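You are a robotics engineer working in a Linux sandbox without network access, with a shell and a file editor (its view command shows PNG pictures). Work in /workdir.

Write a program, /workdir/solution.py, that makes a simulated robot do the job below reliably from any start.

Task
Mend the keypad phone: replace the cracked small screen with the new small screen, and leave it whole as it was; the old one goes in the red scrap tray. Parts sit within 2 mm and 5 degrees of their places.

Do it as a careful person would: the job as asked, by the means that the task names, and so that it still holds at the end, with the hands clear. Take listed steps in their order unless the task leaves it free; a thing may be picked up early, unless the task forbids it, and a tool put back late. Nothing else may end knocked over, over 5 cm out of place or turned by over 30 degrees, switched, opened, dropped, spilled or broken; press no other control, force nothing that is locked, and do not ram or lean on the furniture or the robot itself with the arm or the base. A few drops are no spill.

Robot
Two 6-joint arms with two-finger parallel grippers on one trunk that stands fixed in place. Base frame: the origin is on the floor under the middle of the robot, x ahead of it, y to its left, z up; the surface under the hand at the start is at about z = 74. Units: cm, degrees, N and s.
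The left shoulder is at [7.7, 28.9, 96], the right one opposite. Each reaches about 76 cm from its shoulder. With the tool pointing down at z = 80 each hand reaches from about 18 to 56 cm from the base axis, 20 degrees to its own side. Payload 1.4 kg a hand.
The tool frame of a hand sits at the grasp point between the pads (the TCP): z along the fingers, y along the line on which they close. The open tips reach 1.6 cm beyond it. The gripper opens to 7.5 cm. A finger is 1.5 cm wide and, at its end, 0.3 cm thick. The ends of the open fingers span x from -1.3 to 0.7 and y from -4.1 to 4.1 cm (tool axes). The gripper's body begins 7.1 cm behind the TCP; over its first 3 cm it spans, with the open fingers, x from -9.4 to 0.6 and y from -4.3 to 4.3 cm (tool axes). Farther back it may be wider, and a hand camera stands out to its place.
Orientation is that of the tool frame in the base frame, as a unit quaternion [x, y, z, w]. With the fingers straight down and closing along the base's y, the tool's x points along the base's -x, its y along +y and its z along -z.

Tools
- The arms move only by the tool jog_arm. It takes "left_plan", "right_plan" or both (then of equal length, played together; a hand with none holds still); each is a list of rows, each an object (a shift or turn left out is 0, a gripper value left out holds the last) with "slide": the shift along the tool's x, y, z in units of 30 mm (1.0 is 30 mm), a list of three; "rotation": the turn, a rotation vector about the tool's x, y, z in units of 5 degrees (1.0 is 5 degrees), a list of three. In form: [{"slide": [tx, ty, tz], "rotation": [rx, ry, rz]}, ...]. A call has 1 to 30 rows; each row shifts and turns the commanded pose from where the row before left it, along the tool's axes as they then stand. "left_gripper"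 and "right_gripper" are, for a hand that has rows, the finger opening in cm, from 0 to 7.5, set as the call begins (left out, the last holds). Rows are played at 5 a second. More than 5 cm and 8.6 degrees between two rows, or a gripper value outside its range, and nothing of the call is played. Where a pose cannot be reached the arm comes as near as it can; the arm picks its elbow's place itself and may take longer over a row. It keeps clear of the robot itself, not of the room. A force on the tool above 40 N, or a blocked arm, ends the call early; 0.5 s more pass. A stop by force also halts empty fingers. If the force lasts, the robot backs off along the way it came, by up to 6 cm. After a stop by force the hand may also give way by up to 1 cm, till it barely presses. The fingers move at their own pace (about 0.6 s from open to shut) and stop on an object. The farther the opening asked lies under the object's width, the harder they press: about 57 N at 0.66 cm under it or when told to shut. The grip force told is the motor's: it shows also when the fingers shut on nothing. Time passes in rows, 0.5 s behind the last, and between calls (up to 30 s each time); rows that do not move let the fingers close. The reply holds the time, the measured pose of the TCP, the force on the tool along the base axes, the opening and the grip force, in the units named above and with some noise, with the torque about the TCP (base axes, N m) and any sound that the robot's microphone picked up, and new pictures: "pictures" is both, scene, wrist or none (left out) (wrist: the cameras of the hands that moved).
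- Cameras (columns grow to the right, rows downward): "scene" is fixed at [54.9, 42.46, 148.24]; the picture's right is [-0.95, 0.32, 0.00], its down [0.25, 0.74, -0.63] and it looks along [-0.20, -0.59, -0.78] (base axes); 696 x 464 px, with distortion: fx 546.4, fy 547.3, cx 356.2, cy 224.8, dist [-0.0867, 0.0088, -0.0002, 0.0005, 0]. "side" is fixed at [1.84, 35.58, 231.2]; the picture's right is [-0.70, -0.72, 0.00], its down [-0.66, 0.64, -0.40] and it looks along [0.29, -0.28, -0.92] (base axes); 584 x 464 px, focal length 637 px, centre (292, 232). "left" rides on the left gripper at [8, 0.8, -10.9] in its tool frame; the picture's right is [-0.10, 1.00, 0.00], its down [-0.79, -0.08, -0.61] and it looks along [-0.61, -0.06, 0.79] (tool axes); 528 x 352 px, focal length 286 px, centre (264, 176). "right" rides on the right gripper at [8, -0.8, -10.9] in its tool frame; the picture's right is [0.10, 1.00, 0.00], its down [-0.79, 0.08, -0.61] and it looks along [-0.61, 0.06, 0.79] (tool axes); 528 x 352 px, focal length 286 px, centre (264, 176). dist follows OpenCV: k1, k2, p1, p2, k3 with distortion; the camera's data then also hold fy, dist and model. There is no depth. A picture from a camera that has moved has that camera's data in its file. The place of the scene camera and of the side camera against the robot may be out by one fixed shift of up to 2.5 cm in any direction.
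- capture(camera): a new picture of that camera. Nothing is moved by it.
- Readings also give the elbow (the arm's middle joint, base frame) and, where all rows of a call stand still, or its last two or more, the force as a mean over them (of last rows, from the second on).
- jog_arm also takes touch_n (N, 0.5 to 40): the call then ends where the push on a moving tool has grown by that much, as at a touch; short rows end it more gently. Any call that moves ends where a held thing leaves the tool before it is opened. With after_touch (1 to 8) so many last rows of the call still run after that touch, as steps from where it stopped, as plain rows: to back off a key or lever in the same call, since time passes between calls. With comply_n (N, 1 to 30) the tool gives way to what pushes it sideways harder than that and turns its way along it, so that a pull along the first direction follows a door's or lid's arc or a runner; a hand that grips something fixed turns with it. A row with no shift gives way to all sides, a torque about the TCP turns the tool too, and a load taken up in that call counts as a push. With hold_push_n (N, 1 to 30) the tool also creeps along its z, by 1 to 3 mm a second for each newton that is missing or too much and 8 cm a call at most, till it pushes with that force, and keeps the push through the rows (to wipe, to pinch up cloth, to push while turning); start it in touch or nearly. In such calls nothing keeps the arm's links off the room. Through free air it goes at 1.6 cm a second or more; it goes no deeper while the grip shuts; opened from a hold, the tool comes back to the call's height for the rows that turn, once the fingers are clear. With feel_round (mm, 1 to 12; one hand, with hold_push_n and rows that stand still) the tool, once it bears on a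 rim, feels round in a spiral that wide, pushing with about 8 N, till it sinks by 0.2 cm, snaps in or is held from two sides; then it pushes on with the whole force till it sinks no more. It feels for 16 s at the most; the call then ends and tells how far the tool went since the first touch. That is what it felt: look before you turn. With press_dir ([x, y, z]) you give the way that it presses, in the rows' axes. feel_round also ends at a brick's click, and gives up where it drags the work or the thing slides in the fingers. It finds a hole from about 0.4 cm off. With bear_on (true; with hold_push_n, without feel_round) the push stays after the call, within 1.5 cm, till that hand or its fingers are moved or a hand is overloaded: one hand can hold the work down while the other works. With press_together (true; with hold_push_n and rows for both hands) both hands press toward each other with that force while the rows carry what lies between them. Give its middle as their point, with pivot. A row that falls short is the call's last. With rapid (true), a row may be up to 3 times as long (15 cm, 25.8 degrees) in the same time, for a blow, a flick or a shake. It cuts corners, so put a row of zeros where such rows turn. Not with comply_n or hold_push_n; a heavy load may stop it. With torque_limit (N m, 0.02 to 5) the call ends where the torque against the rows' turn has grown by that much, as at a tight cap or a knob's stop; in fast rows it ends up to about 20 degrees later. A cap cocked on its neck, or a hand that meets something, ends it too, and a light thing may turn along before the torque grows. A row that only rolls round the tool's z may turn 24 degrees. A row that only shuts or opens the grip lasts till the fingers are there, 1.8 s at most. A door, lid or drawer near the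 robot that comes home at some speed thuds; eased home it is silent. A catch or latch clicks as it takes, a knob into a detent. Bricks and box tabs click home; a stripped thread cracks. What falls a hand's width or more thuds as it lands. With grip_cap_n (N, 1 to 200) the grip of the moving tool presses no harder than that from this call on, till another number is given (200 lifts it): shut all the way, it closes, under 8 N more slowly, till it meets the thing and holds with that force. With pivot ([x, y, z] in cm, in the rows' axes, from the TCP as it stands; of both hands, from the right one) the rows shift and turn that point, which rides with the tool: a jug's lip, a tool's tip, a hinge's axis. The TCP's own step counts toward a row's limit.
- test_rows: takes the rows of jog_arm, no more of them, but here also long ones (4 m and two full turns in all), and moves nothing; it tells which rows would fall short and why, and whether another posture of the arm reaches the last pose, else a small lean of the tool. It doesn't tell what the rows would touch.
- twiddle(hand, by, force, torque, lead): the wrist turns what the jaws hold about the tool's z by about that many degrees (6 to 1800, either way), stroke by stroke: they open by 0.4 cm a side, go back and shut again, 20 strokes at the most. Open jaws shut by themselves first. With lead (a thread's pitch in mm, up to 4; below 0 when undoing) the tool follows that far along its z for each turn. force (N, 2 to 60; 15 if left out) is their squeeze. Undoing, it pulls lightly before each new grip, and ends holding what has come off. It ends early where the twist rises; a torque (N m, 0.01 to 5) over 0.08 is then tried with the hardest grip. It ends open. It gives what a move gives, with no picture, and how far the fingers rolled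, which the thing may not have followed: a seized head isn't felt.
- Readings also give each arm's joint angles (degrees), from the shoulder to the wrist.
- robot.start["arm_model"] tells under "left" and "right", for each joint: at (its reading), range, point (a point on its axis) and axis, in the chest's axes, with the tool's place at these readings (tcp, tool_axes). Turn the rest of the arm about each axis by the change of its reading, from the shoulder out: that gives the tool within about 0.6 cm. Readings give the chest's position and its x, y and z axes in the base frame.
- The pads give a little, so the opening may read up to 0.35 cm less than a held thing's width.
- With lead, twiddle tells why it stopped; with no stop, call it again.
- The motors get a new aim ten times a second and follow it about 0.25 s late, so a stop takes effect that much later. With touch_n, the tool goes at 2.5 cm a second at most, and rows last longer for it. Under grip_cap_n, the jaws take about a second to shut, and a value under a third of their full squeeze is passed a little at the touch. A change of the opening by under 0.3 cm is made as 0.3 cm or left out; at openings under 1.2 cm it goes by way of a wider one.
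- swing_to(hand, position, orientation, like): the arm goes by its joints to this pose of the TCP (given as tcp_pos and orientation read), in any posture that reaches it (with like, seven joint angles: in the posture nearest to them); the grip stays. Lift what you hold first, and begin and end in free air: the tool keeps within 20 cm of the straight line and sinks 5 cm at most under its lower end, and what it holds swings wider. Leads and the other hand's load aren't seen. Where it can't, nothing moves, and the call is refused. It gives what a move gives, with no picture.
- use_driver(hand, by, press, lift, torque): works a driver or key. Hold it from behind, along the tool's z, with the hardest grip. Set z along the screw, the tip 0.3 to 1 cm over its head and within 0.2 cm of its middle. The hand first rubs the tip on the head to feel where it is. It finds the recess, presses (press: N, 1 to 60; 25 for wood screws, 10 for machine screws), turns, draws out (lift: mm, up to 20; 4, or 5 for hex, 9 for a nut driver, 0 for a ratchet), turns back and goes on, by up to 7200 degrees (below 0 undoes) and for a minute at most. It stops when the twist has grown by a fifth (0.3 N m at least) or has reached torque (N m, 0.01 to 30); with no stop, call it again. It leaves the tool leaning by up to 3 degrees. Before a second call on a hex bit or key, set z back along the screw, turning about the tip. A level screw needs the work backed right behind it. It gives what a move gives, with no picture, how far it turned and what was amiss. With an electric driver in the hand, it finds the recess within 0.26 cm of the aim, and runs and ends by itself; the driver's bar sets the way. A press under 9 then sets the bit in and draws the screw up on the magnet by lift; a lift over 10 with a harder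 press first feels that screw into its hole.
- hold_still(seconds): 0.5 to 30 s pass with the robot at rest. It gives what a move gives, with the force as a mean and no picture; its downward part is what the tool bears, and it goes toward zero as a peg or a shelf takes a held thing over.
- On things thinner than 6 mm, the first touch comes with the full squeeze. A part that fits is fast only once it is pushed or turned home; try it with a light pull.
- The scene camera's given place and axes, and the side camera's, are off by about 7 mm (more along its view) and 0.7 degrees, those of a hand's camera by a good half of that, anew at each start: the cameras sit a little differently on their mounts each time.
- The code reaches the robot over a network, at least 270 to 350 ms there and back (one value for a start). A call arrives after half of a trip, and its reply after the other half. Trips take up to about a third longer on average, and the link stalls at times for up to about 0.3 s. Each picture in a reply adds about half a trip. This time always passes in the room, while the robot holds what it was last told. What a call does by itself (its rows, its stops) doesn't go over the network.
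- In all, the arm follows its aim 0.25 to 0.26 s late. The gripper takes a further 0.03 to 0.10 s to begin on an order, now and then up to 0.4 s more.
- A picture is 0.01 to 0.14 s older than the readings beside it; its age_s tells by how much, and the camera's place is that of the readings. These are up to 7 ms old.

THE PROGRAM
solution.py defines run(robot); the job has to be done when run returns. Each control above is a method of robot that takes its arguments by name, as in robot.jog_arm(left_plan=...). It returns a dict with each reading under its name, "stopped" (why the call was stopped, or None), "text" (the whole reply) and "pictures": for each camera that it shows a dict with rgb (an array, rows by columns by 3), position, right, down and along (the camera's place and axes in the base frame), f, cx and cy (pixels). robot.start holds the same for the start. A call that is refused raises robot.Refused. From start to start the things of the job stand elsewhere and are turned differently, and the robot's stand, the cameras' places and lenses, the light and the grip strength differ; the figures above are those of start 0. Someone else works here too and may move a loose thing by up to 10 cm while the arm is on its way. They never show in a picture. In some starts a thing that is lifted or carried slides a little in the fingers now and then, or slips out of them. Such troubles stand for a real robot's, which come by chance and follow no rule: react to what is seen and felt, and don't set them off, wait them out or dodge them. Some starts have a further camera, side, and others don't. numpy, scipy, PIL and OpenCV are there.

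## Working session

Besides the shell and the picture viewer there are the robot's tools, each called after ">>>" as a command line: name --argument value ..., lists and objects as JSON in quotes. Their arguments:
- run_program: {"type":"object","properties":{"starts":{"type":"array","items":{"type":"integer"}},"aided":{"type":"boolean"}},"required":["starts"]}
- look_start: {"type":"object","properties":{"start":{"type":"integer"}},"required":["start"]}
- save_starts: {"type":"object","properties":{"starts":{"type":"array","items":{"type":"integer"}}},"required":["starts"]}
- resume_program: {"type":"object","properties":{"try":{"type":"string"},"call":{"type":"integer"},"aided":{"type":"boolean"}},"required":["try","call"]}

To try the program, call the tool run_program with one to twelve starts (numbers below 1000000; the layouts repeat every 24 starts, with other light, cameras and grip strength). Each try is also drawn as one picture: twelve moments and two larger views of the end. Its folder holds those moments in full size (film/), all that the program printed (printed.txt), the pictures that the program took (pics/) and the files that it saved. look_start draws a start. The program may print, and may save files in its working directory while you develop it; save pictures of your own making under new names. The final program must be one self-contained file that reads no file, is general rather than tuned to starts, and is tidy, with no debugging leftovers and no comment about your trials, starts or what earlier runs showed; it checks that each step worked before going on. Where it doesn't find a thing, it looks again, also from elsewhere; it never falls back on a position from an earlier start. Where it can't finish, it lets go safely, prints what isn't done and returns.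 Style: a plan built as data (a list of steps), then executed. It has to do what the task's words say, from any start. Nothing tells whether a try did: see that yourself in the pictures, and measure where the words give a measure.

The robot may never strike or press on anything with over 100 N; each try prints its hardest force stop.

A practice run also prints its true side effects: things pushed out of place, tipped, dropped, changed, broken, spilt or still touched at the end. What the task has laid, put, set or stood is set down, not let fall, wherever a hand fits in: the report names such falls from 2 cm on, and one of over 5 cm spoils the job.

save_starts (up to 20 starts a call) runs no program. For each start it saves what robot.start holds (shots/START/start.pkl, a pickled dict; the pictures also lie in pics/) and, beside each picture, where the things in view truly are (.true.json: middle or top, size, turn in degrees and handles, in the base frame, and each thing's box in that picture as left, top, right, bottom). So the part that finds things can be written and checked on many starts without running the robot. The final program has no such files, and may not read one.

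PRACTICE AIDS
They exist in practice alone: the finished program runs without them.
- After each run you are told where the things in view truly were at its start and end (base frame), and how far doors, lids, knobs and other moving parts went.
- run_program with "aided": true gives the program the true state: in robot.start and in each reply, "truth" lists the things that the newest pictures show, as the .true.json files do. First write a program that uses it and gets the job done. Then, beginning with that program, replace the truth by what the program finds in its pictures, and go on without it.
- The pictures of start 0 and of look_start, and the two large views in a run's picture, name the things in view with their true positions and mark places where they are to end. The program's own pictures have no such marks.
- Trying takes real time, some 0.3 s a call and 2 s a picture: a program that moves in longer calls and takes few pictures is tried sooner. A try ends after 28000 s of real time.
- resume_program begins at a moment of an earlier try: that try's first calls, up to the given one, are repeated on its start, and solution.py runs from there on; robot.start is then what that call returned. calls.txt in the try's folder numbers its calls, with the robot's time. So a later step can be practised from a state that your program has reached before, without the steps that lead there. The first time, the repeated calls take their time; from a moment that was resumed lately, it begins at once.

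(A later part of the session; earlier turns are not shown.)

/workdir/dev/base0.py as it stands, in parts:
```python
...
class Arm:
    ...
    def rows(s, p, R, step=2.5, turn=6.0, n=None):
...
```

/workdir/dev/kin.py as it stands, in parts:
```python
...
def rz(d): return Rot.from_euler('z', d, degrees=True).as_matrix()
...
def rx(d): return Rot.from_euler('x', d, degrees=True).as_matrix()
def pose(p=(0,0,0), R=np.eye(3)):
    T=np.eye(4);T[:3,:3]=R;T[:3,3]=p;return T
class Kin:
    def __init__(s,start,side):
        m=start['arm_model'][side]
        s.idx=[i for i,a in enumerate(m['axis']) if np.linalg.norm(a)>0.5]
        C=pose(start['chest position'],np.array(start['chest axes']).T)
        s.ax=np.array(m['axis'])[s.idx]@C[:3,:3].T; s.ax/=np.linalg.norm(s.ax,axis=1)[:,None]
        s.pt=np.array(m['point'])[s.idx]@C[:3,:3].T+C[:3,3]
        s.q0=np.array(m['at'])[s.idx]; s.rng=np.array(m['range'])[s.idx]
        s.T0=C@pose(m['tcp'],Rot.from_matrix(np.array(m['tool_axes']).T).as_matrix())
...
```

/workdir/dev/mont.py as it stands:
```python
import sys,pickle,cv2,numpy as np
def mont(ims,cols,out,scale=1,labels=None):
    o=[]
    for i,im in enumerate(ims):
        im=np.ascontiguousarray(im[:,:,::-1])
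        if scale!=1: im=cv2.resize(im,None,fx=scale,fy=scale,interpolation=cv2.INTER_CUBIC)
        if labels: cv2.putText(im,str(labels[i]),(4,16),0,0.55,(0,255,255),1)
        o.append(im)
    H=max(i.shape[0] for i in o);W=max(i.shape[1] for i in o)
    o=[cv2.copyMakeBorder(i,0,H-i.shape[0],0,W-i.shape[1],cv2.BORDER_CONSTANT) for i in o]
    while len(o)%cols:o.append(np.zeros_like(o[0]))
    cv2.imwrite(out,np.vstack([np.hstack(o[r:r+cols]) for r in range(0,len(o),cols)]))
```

View /workdir/pics/a.png

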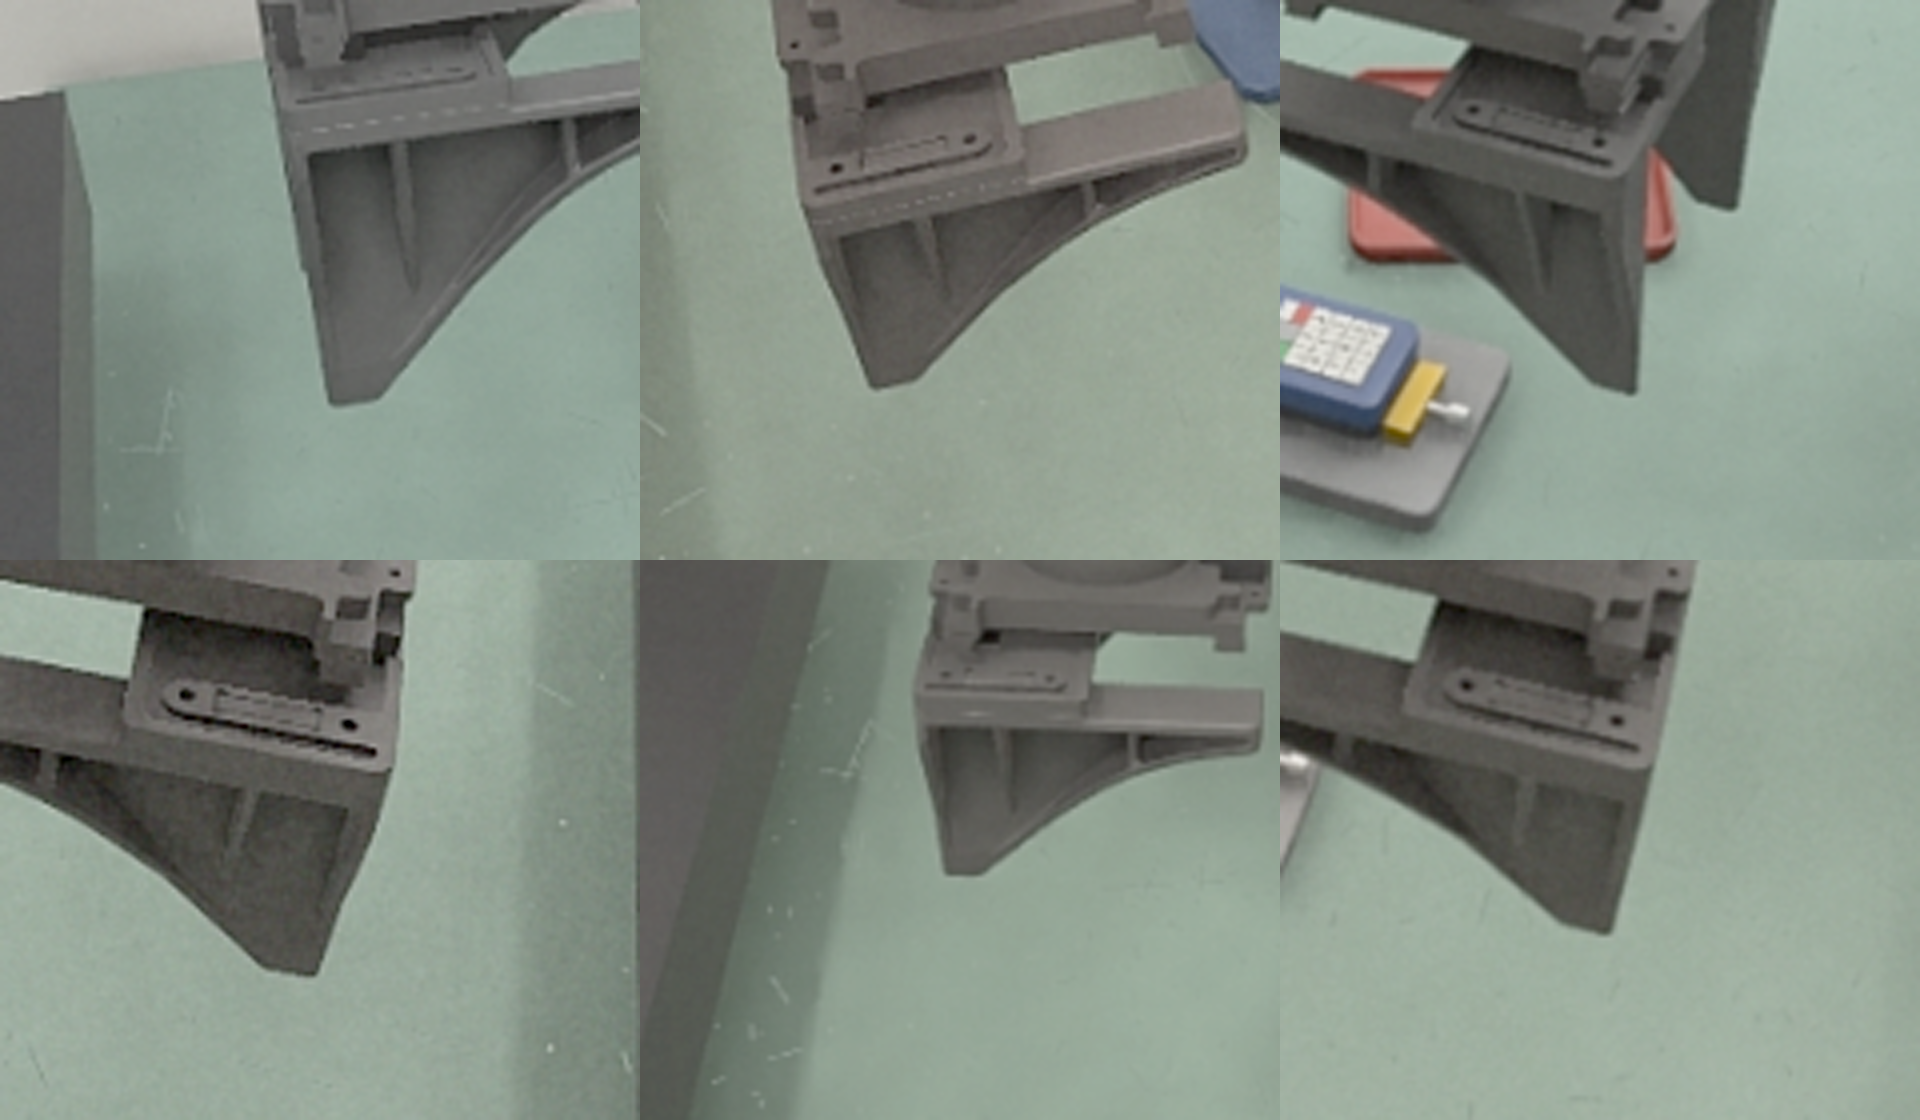

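```bash
cd /workdir && cat > dev/vis0.py <<'E'
import cv2
import numpy as np
from scipy.ndimage import gaussian_filter1d
from scipy.spatial.transform import Rotation as Rot
from kin import *
inv=np.linalg.inv
def move(T,P): return P@T[:3,:3].T+T[:3,3]
def exp6(v): return pose(v[:3],Rot.from_rotvec(v[3:],degrees=True).as_matrix())
def log6(T): return np.r_[T[:3,3],Rot.from_matrix(T[:3,:3]).as_rotvec(degrees=True)]
MAT=np.array([115.,145.,125.])
LIGHT=np.array([1,1,1])/3.; DARK=-LIGHT
BLUE=np.array([-.5,-.5,1.]); YELLOW=np.array([.5,.3,-.8]); GREEN=np.array([-.6,1,-.4]); RED=np.array([1,-.5,-.5])

class Model:
    def __init__(s):
        s.boxes=[];s.rows=[];s.names=[]
    def line(s,a,b,out,cue,kind=0,bevel=0,name='',pitch=0.2):
        a,b=np.array(a,float),np.array(b,float);n=max(2,round(np.linalg.norm(b-a)/pitch)) if not hasattr(s,'counts') else s.counts[len(s.names)]
        s.names.append((name,n))
        for u in (np.arange(n)+.5)/n:
            s.rows.append(np.r_[a+u*(b-a),(b-a)/np.linalg.norm(b-a),out,cue,kind,bevel,len(s.boxes)-1,len(s.names)-1])
    def rect(s,x0,x1,y0,y1,z,cue,skip=0.15,kind=0,bevel=0,sides='nflr',name=''):
        b=bevel;z=z-b*kind
        for k,a,c,o in (('n',(x0+b,y0+skip),(x0+b,y1-skip),(-1,0,0)),('f',(x1-b,y0+skip),(x1-b,y1-skip),(1,0,0)),('r',(x0+skip,y0+b),(x1-skip,y0+b),(0,-1,0)),('l',(x0+skip,y1-b),(x1-skip,y1-b),(0,1,0))):
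            if k in sides: s.line((*a,z),(*c,z),o,cue,kind,b,name+k+str(kind))
    def box(s,x0,x1,y0,y1,z0,z1,cue=None,skip=0.15,bevel=0,low=0,sides='nflr',name='',top=True,bottom=True):
        s.boxes.append([[x0,y0,z0],[x1,y1,z1]])
        if cue is not None:
            if top:s.rect(x0,x1,y0,y1,z1,cue,skip,1,bevel,sides,name)
            if bottom:s.rect(x0,x1,y0,y1,z0,cue,skip,-1,low,sides,name)
    def done(s):
        a=np.array(s.rows);s.boxes=np.array(s.boxes,float)
        s.P,s.T,s.N,s.cue=a[:,0:3],a[:,3:6],a[:,6:9],a[:,9:12];s.kind,s.bevel,s.owner,s.lid=a[:,12],a[:,13],a[:,14].astype(int),a[:,15].astype(int)
        return s
    def points(s,eye):
        n=np.cross(s.T,s.P-eye);n/=np.linalg.norm(n,axis=1)[:,None]
        n*=np.sign((n*s.N).sum(1))[:,None]
        facing=((eye-s.P)*s.N).sum(1)>0
        use=(s.kind==0)|(s.kind==2)|((s.kind==1)&~facing)|((s.kind==-1)&facing)
        return s.P+n*s.bevel[:,None],n,use

def hidden(boxes,eye,P,owner=None):
    d=P-eye;d=np.where(np.abs(d)<1e-9,1e-9,d)
    t=(boxes[None]-eye)/d[:,None,None,:]
    t0,t1=t.min(2).max(2),t.max(2).min(2)
    hit=(t0<t1)&(t0<1-0.12/np.linalg.norm(d,axis=1)[:,None])&(t1>0)
    if owner is not None: hit[np.arange(len(P)),owner]=False
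    return hit.any(1)

class View:
    def __init__(s,pic,width=None):
        s.f,s.c=pic['f'],np.array([pic['cx'],pic['cy']])-0.5
        rgb=pic['rgb'].astype(np.float32);s.raw=pic['rgb']
        top=rgb[::3,::3].reshape(-1,3)
        g=(top[:,1]>1.05*top[:,0])&(top[:,1]>1.03*top[:,2])&(top[:,1]>50)
        s.rgb=rgb*(MAT/np.median(top[g],axis=0)).astype(np.float32)
        s.read=pose(pic['position'],Rot.from_matrix(np.array([pic['right'],pic['down'],pic['along']]).T).as_matrix())
        s.mask=np.zeros(rgb.shape[:2],np.uint8)
    def px(s,P): return P[...,:2]/P[...,2:]*s.f+s.c
    def edges(s,m,T,others=()):
        eye=inv(T)[:3,3]
        P,n,use=m.points(eye)
        Pc=move(T,P);use&=Pc[:,2]>3
        u=s.px(Pc);t=s.px(move(T,P+0.01*m.T))-u;t/=np.linalg.norm(t,axis=1)[:,None]
        nn=np.c_[-t[:,1],t[:,0]];nn*=np.sign(((s.px(move(T,P+0.01*n))-u)*nn).sum(1))[:,None]
        h,w=s.mask.shape
        use&=(u>4).all(1)&(u<[w-5,h-5]).all(1)
        i=np.flatnonzero(use);ok=s.mask[u[i,1].round().astype(int),u[i,0].round().astype(int)]==0
        for k in (-2.5,2.5):
            Q=P[i]+n[i]*(k*Pc[i,2:]/s.f)
            ok&=~hidden(m.boxes,eye,Q,m.owner[i])
            for o,To in others: ok&=~hidden(o.boxes,inv(To)[:3,3],move(inv(To)@T,Q))
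        i=i[ok]
        return i,P[i],u[i],nn[i]
    def measure(s,m,i,u,n,reach):
        o=np.arange(-reach-3,reach+3.01,0.5);t=np.c_[n[:,1],-n[:,0]]
        prof=0
        for k in (-1,0,1):
            q=(u[:,None]+o[None,:,None]*n[:,None]+k*t[:,None]).astype(np.float32)
            prof=prof+cv2.remap(s.rgb,q,None,cv2.INTER_LINEAR,borderMode=cv2.BORDER_REPLICATE)/3
        prof=np.einsum('nmc,nc->nm',prof,m.cue[i])
        g=-2*gaussian_filter1d(prof,1.4,axis=1,order=1)
        ridge=m.kind[i]==2
        g[ridge]=-4*gaussian_filter1d(prof[ridge],1.8,axis=1,order=2)
        a,b,c=g[:,5:-7],g[:,6:-6],g[:,7:-5];o=o[6:-6]
        sc=np.where((b>=a)&(b>c)&(b>1.5),b,0)*np.exp(-0.5*(o/(0.7*reach))**2)
        j=sc.argmax(1);r=np.arange(len(j));a,b,c=a[r,j],b[r,j],c[r,j]
        return o[j]+0.25*(a-c)/np.minimum(a-2*b+c,-1e-6),sc[r,j]>0,b
    def jac(s,T,P,n):
        Pc=move(T,P)
        g=np.c_[n,-(n*Pc[:,:2]).sum(1)/Pc[:,2]]*(s.f/Pc[:,2:])@T[:3,:3]
        return np.c_[g,np.cross(P,g)*np.pi/180]
    def fit(s,m,T,sig,others=(),reaches=(8,5,3,2,2)):
        T0=T.copy();L=np.diag(1/np.array(sig,float)**2)
        for reach in reaches:
            i,P,u,n=s.edges(m,T,others)
            d,ok,st=s.measure(m,i,u,n,reach)
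            goal=((u*n).sum(1)+d)
            for k in range(6):
                r=goal-(s.px(move(T,P))*n).sum(1);J=s.jac(T,P,n)
                c=max(0.5,reach*0.6*0.7**k)
                w=ok/(1+(r/c)**2)**2/1.0**2
                H=(J.T*w)@J+L
                T=T@exp6(np.linalg.solve(H,(J.T*w)@r-L@log6(inv(T0)@T)))
        r=goal-(s.px(move(T,P))*n).sum(1)
        s.last=dict(i=i,P=P,n=n,goal=goal,ok=ok,r=r,u=u,d=d,st=st)
        return T,H,(ok&(np.abs(r)<0.8)).mean()
    def search(s,m,T,shift=40,turns=(-8,-4,0,4,8),scales=(0.93,1,1.07),others=()):
        sm=cv2.GaussianBlur(s.rgb,(0,0),1.8)
        G=np.stack([cv2.Sobel(sm,-1,1,0),cv2.Sobel(sm,-1,0,1)],-1)/8*(s.mask==0)[...,None,None]
        G=np.pad(G,((shift,shift),(shift,shift),(0,0),(0,0)))
        best=(-1,None)
        for a in turns:
            for z in scales:
                Ta=T@pose(R=rz(a));Ta[:3,3]*=z
                i,P,u,n=s.edges(m,Ta,others)
                k=np.flatnonzero(m.kind[i]!=2)[::3]
                if len(k)<8: continue
                sc=0
                for (x,y),nn,cue in zip(u[k].round().astype(int),n[k],m.cue[i[k]]):
                    sc=sc+np.clip(-G[y:y+2*shift+1:2,x:x+2*shift+1:2].reshape(shift+1,shift+1,6)@np.outer(cue,nn).ravel()/4,0,1)
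                y,x=np.unravel_index(sc.argmax(),sc.shape)
                if sc.max()/len(k)>best[0]:
                    v0=np.r_[(u.mean(0)-s.c)/s.f,1];v1=v0+np.r_[2*x-shift,2*y-shift,0]/s.f
                    best=(sc.max()/len(k),pose(R=Rot.align_vectors([v1],[v0])[0].as_matrix())@Ta)
        return best
    def draw(s,lasts,k=3):
        im=cv2.resize(np.clip(s.rgb,0,255).astype(np.uint8),None,fx=k,fy=k,interpolation=cv2.INTER_CUBIC)
        for l in lasts:
            for u,n,d,ok,r in zip(l['u'],l['n'],l['d'],l['ok'],l['r']):
                p=((u+n*(d-r))+.5)*k-.5
                cv2.circle(im,tuple((p*8).astype(int)),8,(255,0,255) if not ok else (0,255,0) if abs(r)<.8 else (255,0,0),-1,cv2.LINE_AA,3)
        return im
E
cat > dev/t1.py <<'E'
import sys;sys.path.insert(0,'dev')
from vis0 import *
from mont import *
np.set_printoptions(precision=2,suppress=True,linewidth=200)
D=dict(pz=1.0,pb=0.1,px=8.5,py=4.5,p0=0.,jy=1.75,j0=5.6,j1=6.6,jz=2.3,cx=5.6,cy=2.4,cz=3.55,cb=.2,c0=2.55,cl=0.,k0=-4.7,k1=-.5,ky=1.55,kz=3.67,w0=1.0,w1=4.3,wy=1.35,bz=1.8,bl=.1,f0=5.6,f1=6.6)
def build(D,counts=None):
    m=Model();g=type('o',(),D)
    if counts: m.counts=counts
    m.box(-g.px,g.px,-g.py,g.py,g.p0,g.pz,-GREEN,skip=1.0,bevel=g.pb,name='plate')
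    m.box(-g.j1,-g.j0,-g.jy,g.jy,g.pz,g.jz,YELLOW,name='jaw',skip=.2)
    m.box(g.f0,g.f1,-g.jy,g.jy,g.pz,g.jz,YELLOW,name='jawf',skip=.2)
    m.box(-8.2,-g.j1,-.5,.5,1.2,2.2)
    m.box(-5.6,5.6,-2.4,2.4,g.bz,2.55,DARK,skip=.8,top=False,low=g.bl,sides='lr',name='body')
    m.box(-g.cx,g.cx,-g.cy,g.cy,g.c0,g.cz,BLUE,skip=.8,bevel=g.cb,name='cover')
    m.rect(g.w0,g.w1,-g.wy,g.wy,g.cz,-BLUE,name='win')
    m.rect(g.k0,g.k1,-g.ky,g.ky,g.kz,LIGHT,name='keys',sides='flr')
    return m.done()
def fmask(v):
    d=(cv2.GaussianBlur(v.rgb,(0,0),1).max(2)<75).astype(np.uint8)
    d=cv2.morphologyEx(d,cv2.MORPH_OPEN,np.ones((5,5)));d[:135]=0
    n,lab=cv2.connectedComponents(d);keep=np.unique(lab[-5:]);v.mask=cv2.dilate(np.isin(lab,keep[keep>0]).astype(np.uint8),np.ones((9,9)))
if __name__=='__main__':
    L=pickle.load(open('runs/004_start0/log.pkl','rb'))
    m=build(D);W=pose([51,-6,74]);ims=[]
    for k in (1,4,35,36,38,39):
        v=View(L[k]['r']['pictures']['right']);fmask(v)
        T=inv(v.read)@W
        sc,T=v.search(m,T)
        T,H,q=v.fit(m,T,[2,2,2,5,5,5])
        C=W@inv(T);print(k,round(sc,2),round(q,2),C[:3,3]-v.read[:3,3],log6(C@inv(v.read))[3:],np.sqrt(np.diag(inv(H))))
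        ims.append(v.draw([v.last],2)[:500,150:900])
    mont(ims,3,'pics/a.png')
E
time python3 dev/t1.py
```

```text
1 0.73 0.91 [ 0.06  0.23 -0.18] [-0.95  3.    0.43] [0.04 0.01 0.06 0.32 0.86 0.13]
4 0.75 0.66 [ 0.17 -0.63 -0.57] [0.2  3.01 1.18] [0.02 0.01 0.02 0.16 0.19 0.09]
35 0.73 0.66 [-0.33 -0.74 -0.78] [-0.12  2.11  1.32] [0.02 0.01 0.02 0.19 0.19 0.09]
36 0.78 0.72 [-0.26 -0.36 -0.03] [-2.01  3.47  1.15] [0.01 0.01 0.02 0.24 0.25 0.11]
38 0.37 0.29 [-0.69  0.06 -0.74] [-7.    6.15 -3.74] [0.01 0.02 0.02 0.3  0.16 0.16]
39 0.54 0.7 [ 0.2  -0.38 -0.15] [0.18 4.28 1.16] [0.03 0.01 0.02 0.22 0.22 0.14]
real	0m1.:00s
user	0m1.509s
sys	0m0.297s
```

View /workdir/pics/a.png

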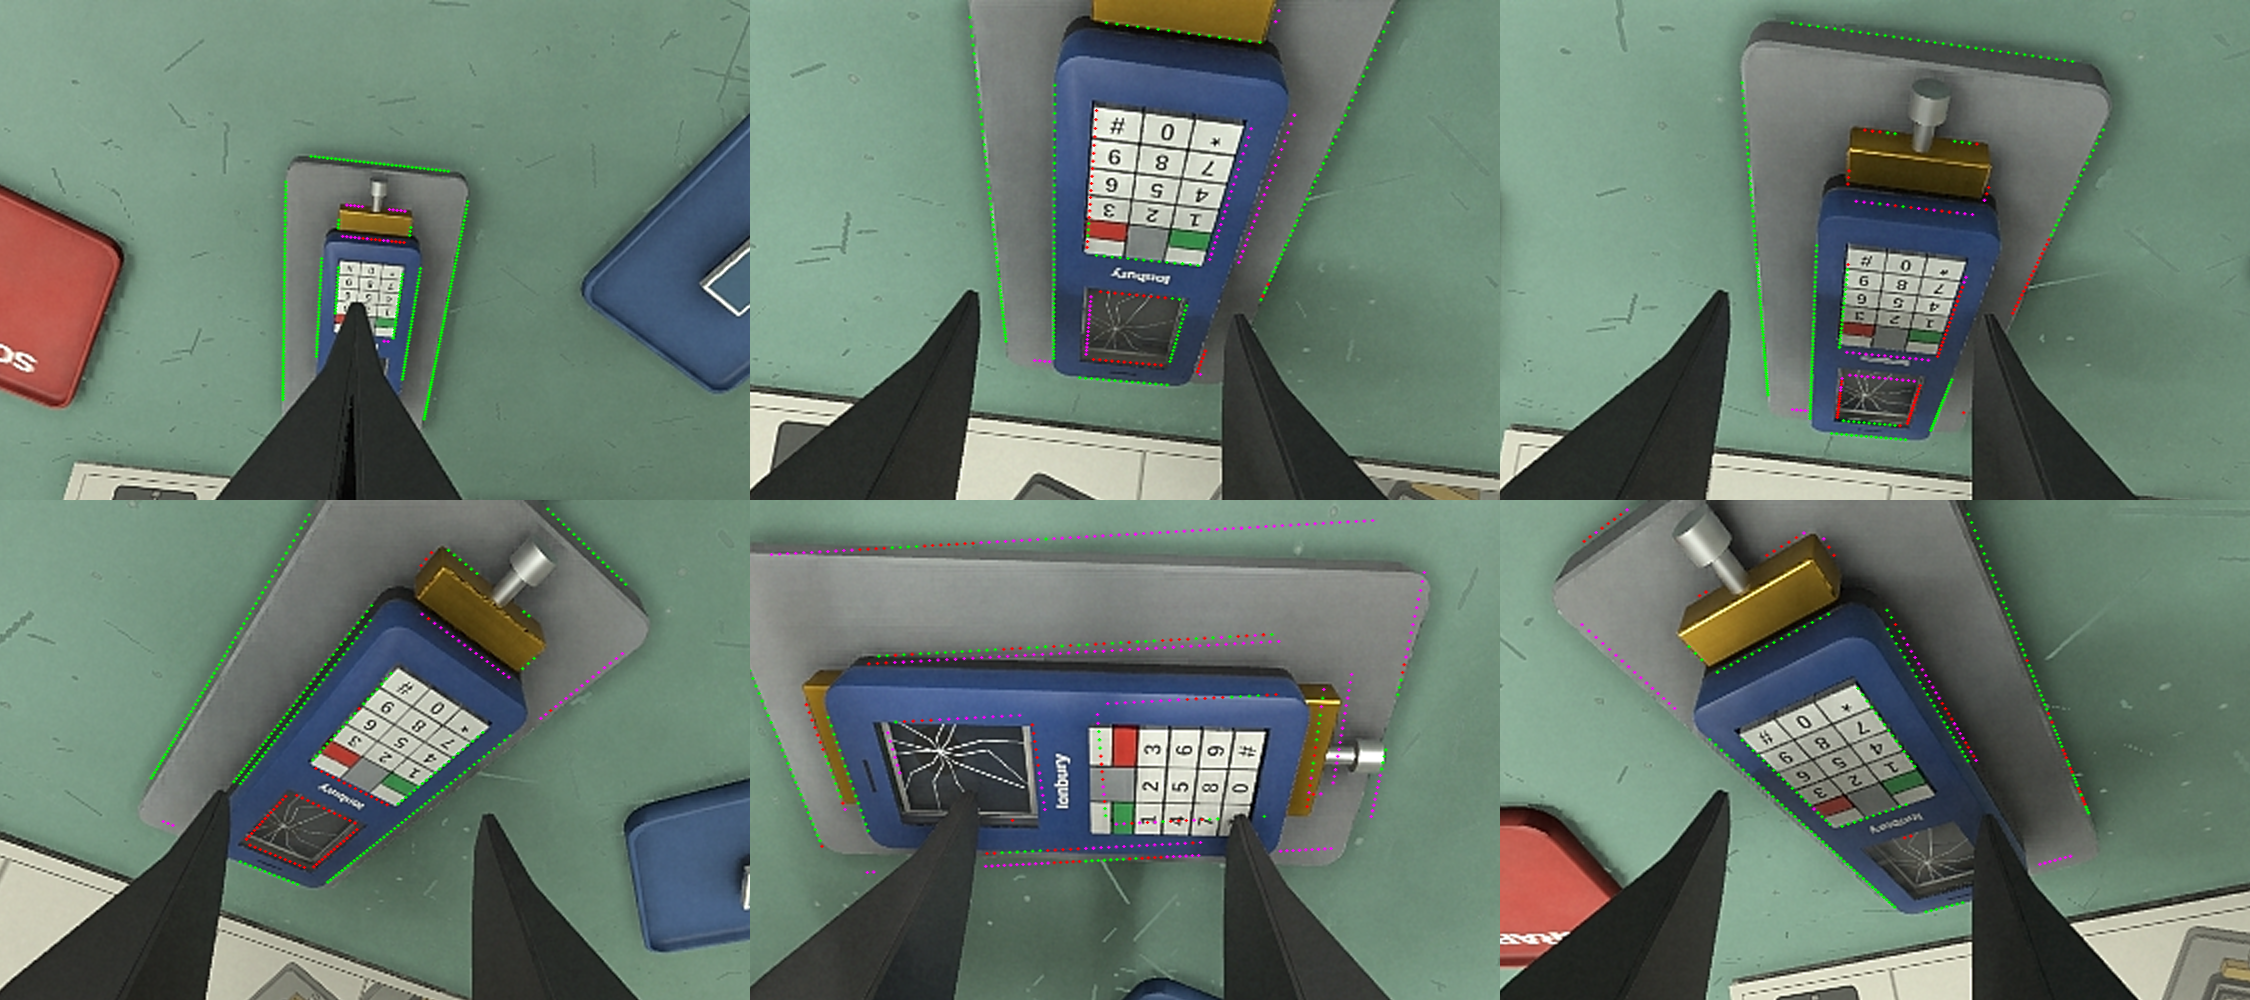

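```bash
cd /workdir && cat > dev/ba.py <<'E'
from vis0 import *
def bundle(build,D,free,obs,reaches=(6,5,4,3,3,2,2),verbose=True):
    """obs: list of dict(v,T,[others]); free: name->prior sigma"""
    D=dict(D);D0=dict(D);names=list(free);counts=[n for _,n in build(D).names];K=len(names)
    for reach in reaches:
        m=build(D,counts)
        for o in obs:
            v=o['v'];i,P,u,n=v.edges(m,o['T'],o.get('others',()));d,ok,st=v.measure(m,i,u,n,reach)
            o.update(i=i,n=n,goal=(u*n).sum(1)+d,ok=ok,u=u,d=d,st=st)
        for k in range(4):
            m=build(D,counts);ms=[build({**D,a:D[a]+1e-3},counts) for a in names]
            N=K+6*len(obs);H=np.zeros((N,N));g=np.zeros(N)
            for a,nm in enumerate(names):H[a,a]=1/free[nm]**2;g[a]=(D0[nm]-D[nm])/free[nm]**2
            for j,o in enumerate(obs):
                v,T,i,n=o['v'],o['T'],o['i'],o['n'];eye=inv(T)[:3,3]
                f=lambda mm:(v.px(move(T,mm.points(eye)[0][i]))*n).sum(1)
                b=f(m);r=o['goal']-b;o['r']=r
                J=np.c_[np.array([(f(mm)-b)/1e-3 for mm in ms]).reshape(K,len(b)).T,v.jac(T,m.points(eye)[0][i],n)]
                c=max(0.5,reach*0.6*0.7**k);w=o['ok']/(1+(r/c)**2)**2
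                ix=np.r_[np.arange(K),K+6*j+np.arange(6)]
                H[np.ix_(ix,ix)]+=(J.T*w)@J;g[ix]+=(J.T*w)@r
                H[ix[K:],ix[K:]]+=1/np.array(o.get('sig',[1,1,1,3,3,3]))**2
            x=np.linalg.solve(H,g)
            for a,nm in enumerate(names):D[nm]+=x[a]
            for j,o in enumerate(obs):o['T']=o['T']@exp6(x[K+6*j:K+6*j+6])
    if verbose:
        C=np.sqrt(np.diag(inv(H)))
        print(' '.join('%s=%.3f(%.0f)'%(nm,D[nm],C[a]*1000) for a,nm in enumerate(names)))
        r=np.concatenate([o['r'] for o in obs]);ok=np.concatenate([o['ok'] for o in obs]);lid=m.lid[np.concatenate([o['i'] for o in obs])];st=np.concatenate([o['st'] for o in obs])
        print('; '.join('%s n%d in%.2f m%.2f s%.2f g%.0f'%(nm,(lid==k).sum(),(ok&(abs(r)<.8))[lid==k].mean(),np.median(r[ok&(lid==k)]),1.48*np.median(abs(r[ok&(lid==k)])),np.median(st[ok&(lid==k)])) for k,(nm,_) in enumerate(m.names) if (ok&(lid==k)).sum()>3))
    return D
E
cat > dev/t2.py <<'E'
from t1 import *
from ba import *
L=pickle.load(open('runs/004_start0/log.pkl','rb'));L3=pickle.load(open('runs/003_start0/log.pkl','rb'))
D.update(j0=5.65,j1=6.5)
m=build(D);W=pose([51,-6,74]);obs=[]
for l in [L[k] for k in (2,3,4,34,35,36,37,38,39,40,41)]+[L3[k] for k in (1,2,3,4,7,9,11)]:
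    v=View(l['r']['pictures']['right']);fmask(v)
    T=inv(v.read@pose(R=rx(-3)))@W
    sc,T=v.search(m,T,turns=(-4,-2,0,2,4))
    T,H,q=v.fit(m,T,[1,1,1,3,3,3],reaches=(12,10,8,6))
    obs.append(dict(v=v,T=T))
free={k:.2 for k in D if k not in ('px','py','p0','cl','f0')}
D=bundle(build,D,free,obs,reaches=(8,8,6,6,5,4,3,3,2,2))
for o in obs:
    C=W@inv(o['T']);v=o['v'];print((o['ok']&(abs(o['r'])<.8)).mean().round(2),C[:3,3]-v.read[:3,3],log6(C@inv(v.read))[3:])
mont([obs[k]['v'].draw([obs[k]],2)[:500,150:900] for k in (2,4,5,7,8,16)],3,'pics/a.png')
pickle.dump(D,open('dev/D1.pkl','wb'))
E
time python3 dev/t2.py
```

```text
pz=1.084(39) pb=0.062(55) jy=1.763(13) j0=5.698(18) j1=6.675(18) jz=2.066(44) cx=5.539(12) cy=2.373(5) cz=3.300(39) cb=0.091(28) c0=2.642(48) k0=-4.700(200) k1=-0.560(13) ky=1.545(4) kz=3.414(37) w0=0.892(16) w1=4.508(20) wy=1.494(5) bz=1.625(124) bl=0.001(149) f1=6.600(200)
platen1 n67 in0.48 m0.05 s0.23 g5; platef1 n403 in0.82 m0.01 s0.15 g6; plater1 n822 in1.00 m0.00 s0.16 g5; platel1 n882 in0.97 m0.01 s0.22 g4; platen-1 n220 in1.00 m-0.01 s0.14 g4; plater-1 n147 in1.00 m-0.03 s0.12 g5; platel-1 n120 in0.78 m-0.05 s0.50 g2; jawf1 n112 in1.00 m-0.01 s0.10 g16; jawr1 n16 in1.00 m0.08 s0.17 g23; jawl1 n21 in0.86 m-0.12 s0.31 g21; jawn-1 n93 in0.52 m-0.04 s0.30 g10; jawr-1 n8 in0.75 m0.07 s0.11 g8; jawl-1 n6 in0.67 m-0.25 s0.37 g7; bodyr-1 n137 in0.92 m-0.02 s0.09 g21; bodyl-1 n70 in0.13 m1.22 s1.81 g3; coverf1 n262 in0.88 m-0.00 s0.13 g14; coverr1 n639 in0.98 m0.01 s0.11 g15; coverl1 n665 in0.94 m-0.01 s0.08 g15; covern-1 n208 in0.31 m-0.54 s1.06 g7; coverr-1 n135 in0.03 m1.89 s2.80 g11; coverl-1 n104 in0.41 m-0.48 s0.95 g9; winn0 n194 in0.82 m0.00 s0.10 g14; winf0 n180 in0.87 m-0.01 s0.12 g14; winr0 n238 in0.82 m0.04 s0.16 g15; winl0 n241 in0.82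 m0.02 s0.17 g14; keysf0 n235 in0.94 m0.01 s0.12 g56; keysr0 n357 in0.91 m-0.04 s0.16 g62; keysl0 n353 in0.86 m0.04 s0.14 g63
0.96 [-0.04 -0.31 -0.4 ] [-0.99  3.81  0.89]
1.0 [-0.12 -0.31 -0.31] [-0.8   3.75  1.16]
0.98 [-0.08 -0.37 -0.3 ] [-0.78  3.79  1.09]
1.0 [-0.14 -0.31 -0.35] [-0.78  3.73  1.11]
0.96 [-0.   -0.47 -0.35] [-0.94  3.87  0.94]
0.89 [-0.22 -0.62 -0.42] [-0.81  3.47  1.2 ]
0.39 [ 2.66 -1.5  -1.19] [-1.77  5.3   0.39]
0.27 [ 0.77 -0.8  -3.06] [12.41  8.58  2.89]
0.75 [ 0.18 -0.26 -0.44] [-0.46  4.37  1.13]
0.7 [ 0.55 -0.12 -0.49] [-0.18  4.47  0.55]
0.97 [ 0.07 -0.41 -0.22] [-0.76  3.54  0.72]
0.95 [ 0.02 -0.2  -0.22] [-0.25  3.05  0.44]
0.94 [-0.28 -0.17 -0.44] [-0.47  3.29  0.72]
0.94 [ 0.13 -0.04  0.23] [0.2  2.52 0.56]
0.56 [ 2.09 -0.82 -1.21] [-1.99  6.72  0.73]
0.97 [-1.02 -0.7  -0.44] [-0.36  3.49  0.79]
0.89 [ 0.13 -1.23 -0.6 ] [-0.95  3.49  0.54]
0.94 [ 0.66  0.14 -0.35] [-0.1   3.61  0.96]
real	0m21.951s
user	0m21.933s
sys	0m0.285s
```

View /workdir/pics/a.png

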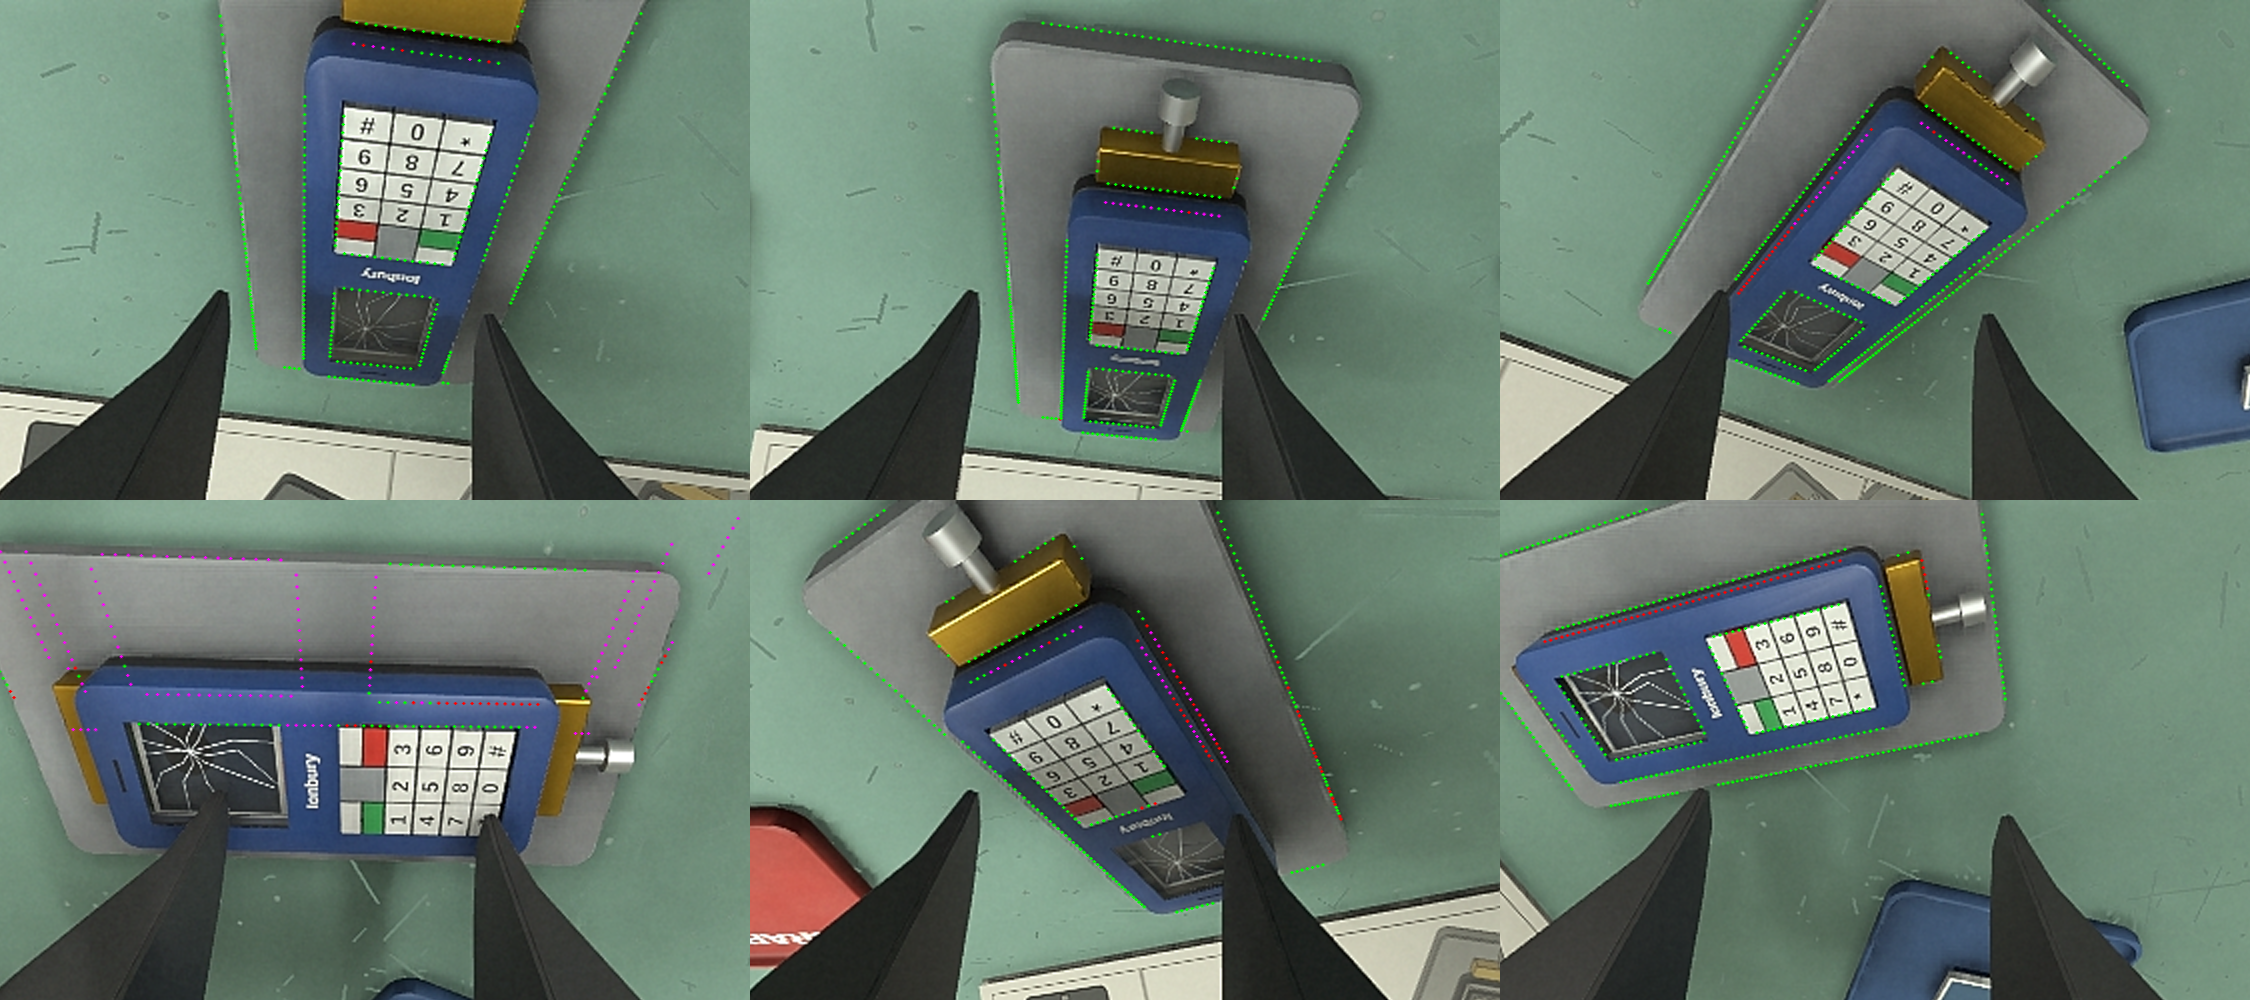

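```bash
cd /workdir && cat > dev/t2.py <<'E'
from t1 import *
from ba import *
L=pickle.load(open('runs/004_start0/log.pkl','rb'));L3=pickle.load(open('runs/003_start0/log.pkl','rb'))
D=pickle.load(open('dev/D1.pkl','rb'))
D.update(pz=1.2,cz=3.55,kz=3.66,jz=2.3,bz=1.8,c0=2.55,cx=5.6,cy=2.4,cb=.15)
m=build(D);W=pose([51,-6,74]);obs=[]
for l in [L[k] for k in (2,3,4,34,35,36,37,38,39,40,41,43)]+[L3[k] for k in (1,2,3,4,7,9,11)]:
    v=View(l['r']['pictures']['right']);fmask(v)
    C=v.read.copy();C[:3,:3]=Rot.from_rotvec([-.7,3.7,1],degrees=True).as_matrix()@C[:3,:3];C[:3,3]+=[-.1,-.4,-.3]
    best=None
    for sh in (0,1,2,3):
        T=inv(C)@W
        if sh: sc,T=v.search(m,T,shift=8*sh,turns=(-2,0,2),scales=(.97,1,1.03))
        T,H,q=v.fit(m,T,[.5,.5,.5,2,2,2],reaches=(8,8,6,4,3))
        if best is None or q>best[0]:best=(q,T)
    obs.append(dict(v=v,T=best[1]))
free={k:.2 for k in D if k not in ('px','py','p0','cl','f0','k0')}
free.update(cz=.003,cx=.01,cy=.01)
D=bundle(build,D,free,obs,reaches=(5,4,3,3,2,2))
for o in obs:
    C=W@inv(o['T']);v=o['v'];print((o['ok']&(abs(o['r'])<.8)).mean().round(2),C[:3,3]-v.read[:3,3],log6(C@inv(v.read))[3:])
mont([obs[k]['v'].draw([obs[k]],2)[:500,150:900] for k in (2,6,11,7,8,18)],3,'pics/a.png')
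pickle.dump(D,open('dev/D2.pkl','wb'))
E
time python3 dev/t2.py
```

```text
pz=1.262(26) pb=-0.154(41) jy=1.779(11) j0=5.728(15) j1=6.710(14) jz=2.278(29) cx=5.607(7) cy=2.395(4) cz=3.549(3) cb=0.103(23) c0=2.410(16) k1=-0.517(11) ky=1.564(3) kz=3.626(13) w0=0.916(14) w1=4.561(16) wy=1.509(4) bz=1.768(122) bl=0.008(150) f1=6.719(24)
platen1 n113 in0.76 m0.14 s0.30 g4; platef1 n418 in0.87 m0.04 s0.16 g6; plater1 n892 in1.00 m0.03 s0.17 g5; platel1 n987 in0.98 m-0.00 s0.24 g4; platen-1 n217 in1.00 m-0.07 s0.24 g4; plater-1 n229 in1.00 m-0.12 s0.21 g5; platel-1 n120 in0.74 m-0.15 s0.58 g2; jawn1 n32 in0.50 m0.19 s0.29 g21; jawf1 n131 in0.99 m0.00 s0.26 g17; jawr1 n24 in1.00 m0.22 s0.33 g24; jawl1 n31 in0.84 m-0.06 s0.23 g19; jawn-1 n97 in0.47 m-0.07 s0.16 g9; jawr-1 n14 in0.79 m-0.14 s0.20 g8; jawl-1 n9 in0.56 m-0.68 s1.01 g7; jawff1 n16 in1.00 m0.02 s0.07 g21; bodyr-1 n157 in0.96 m-0.03 s0.10 g21; bodyl-1 n70 in0.16 m1.19 s1.86 g2; covern1 n32 in0.50 m0.49 s0.72 g36; coverf1 n281 in0.93 m0.00 s0.15 g14; coverr1 n689 in0.99 m-0.00 s0.13 g15; coverl1 n697 in0.98 m-0.03 s0.09 g15; covern-1 n176 in0.27 m1.44 s2.14 g27; coverr-1 n151 in0.95 m0.02 s0.14 g12; coverl-1 n36 in1.00 m-0.02 s0.11 g5; winn0 n218 in0.88 m0.00 s0.15 g14; winf0 n206 in0.92 m-0.02 s0.16 g14; winr0 n279 in0.95 m0.04 s0.16 g15; winl0 n269 in0.93 m-0.01 s0.15 g15; keysf0 n249 in1.00 m-0.01 s0.15 g54; keysr0 n361 in0.95 m-0.06 s0.17 g64; keysl0 n350 in0.95 m0.06 s0.18 g65
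0.96 [-0.14 -0.36 -0.01] [-0.87  3.81  0.91]
1.0 [-0.18 -0.35  0.07] [-0.68  3.81  1.17]
1.0 [-0.18 -0.41  0.04] [-0.65  3.77  1.12]
1.0 [-0.19 -0.35 -0.  ] [-0.64  3.77  1.13]
0.99 [-0.15 -0.52  0.01] [-0.76  3.89  0.97]
0.97 [-0.32 -0.77 -0.13] [-0.44  3.39  1.19]
0.56 [ 1.18 -1.61 -0.83] [-1.71  5.35  0.43]
0.99 [-0.98 -2.07 -1.03] [-0.92  4.05  0.54]
0.85 [ 0.08 -0.12 -0.2 ] [-0.98  4.24  1.14]
0.82 [ 0.43 -0.   -0.26] [-0.64  4.29  0.76]
0.96 [-0.09 -0.41  0.16] [-0.75  3.52  0.72]
0.99 [-0.28 -0.47 -0.07] [-1.51  3.8   1.13]
0.95 [-0.   -0.29  0.22] [-0.09  3.17  0.46]
0.94 [-0.29 -0.24 -0.05] [-0.31  3.37  0.73]
0.95 [ 0.09 -0.13  0.61] [0.42 2.56 0.58]
0.67 [ 0.57 -0.91 -0.85] [-1.77  6.72  0.81]
0.96 [-1.07 -0.76 -0.07] [-0.17  3.53  0.82]
0.97 [ 0.14 -1.39 -0.29] [-0.57  3.56  0.62]
0.91 [ 0.66  0.3  -0.08] [-0.58  3.6   0.9 ]
real	0m17.306s
user	0m17.124s
sys	0m0.257s
```

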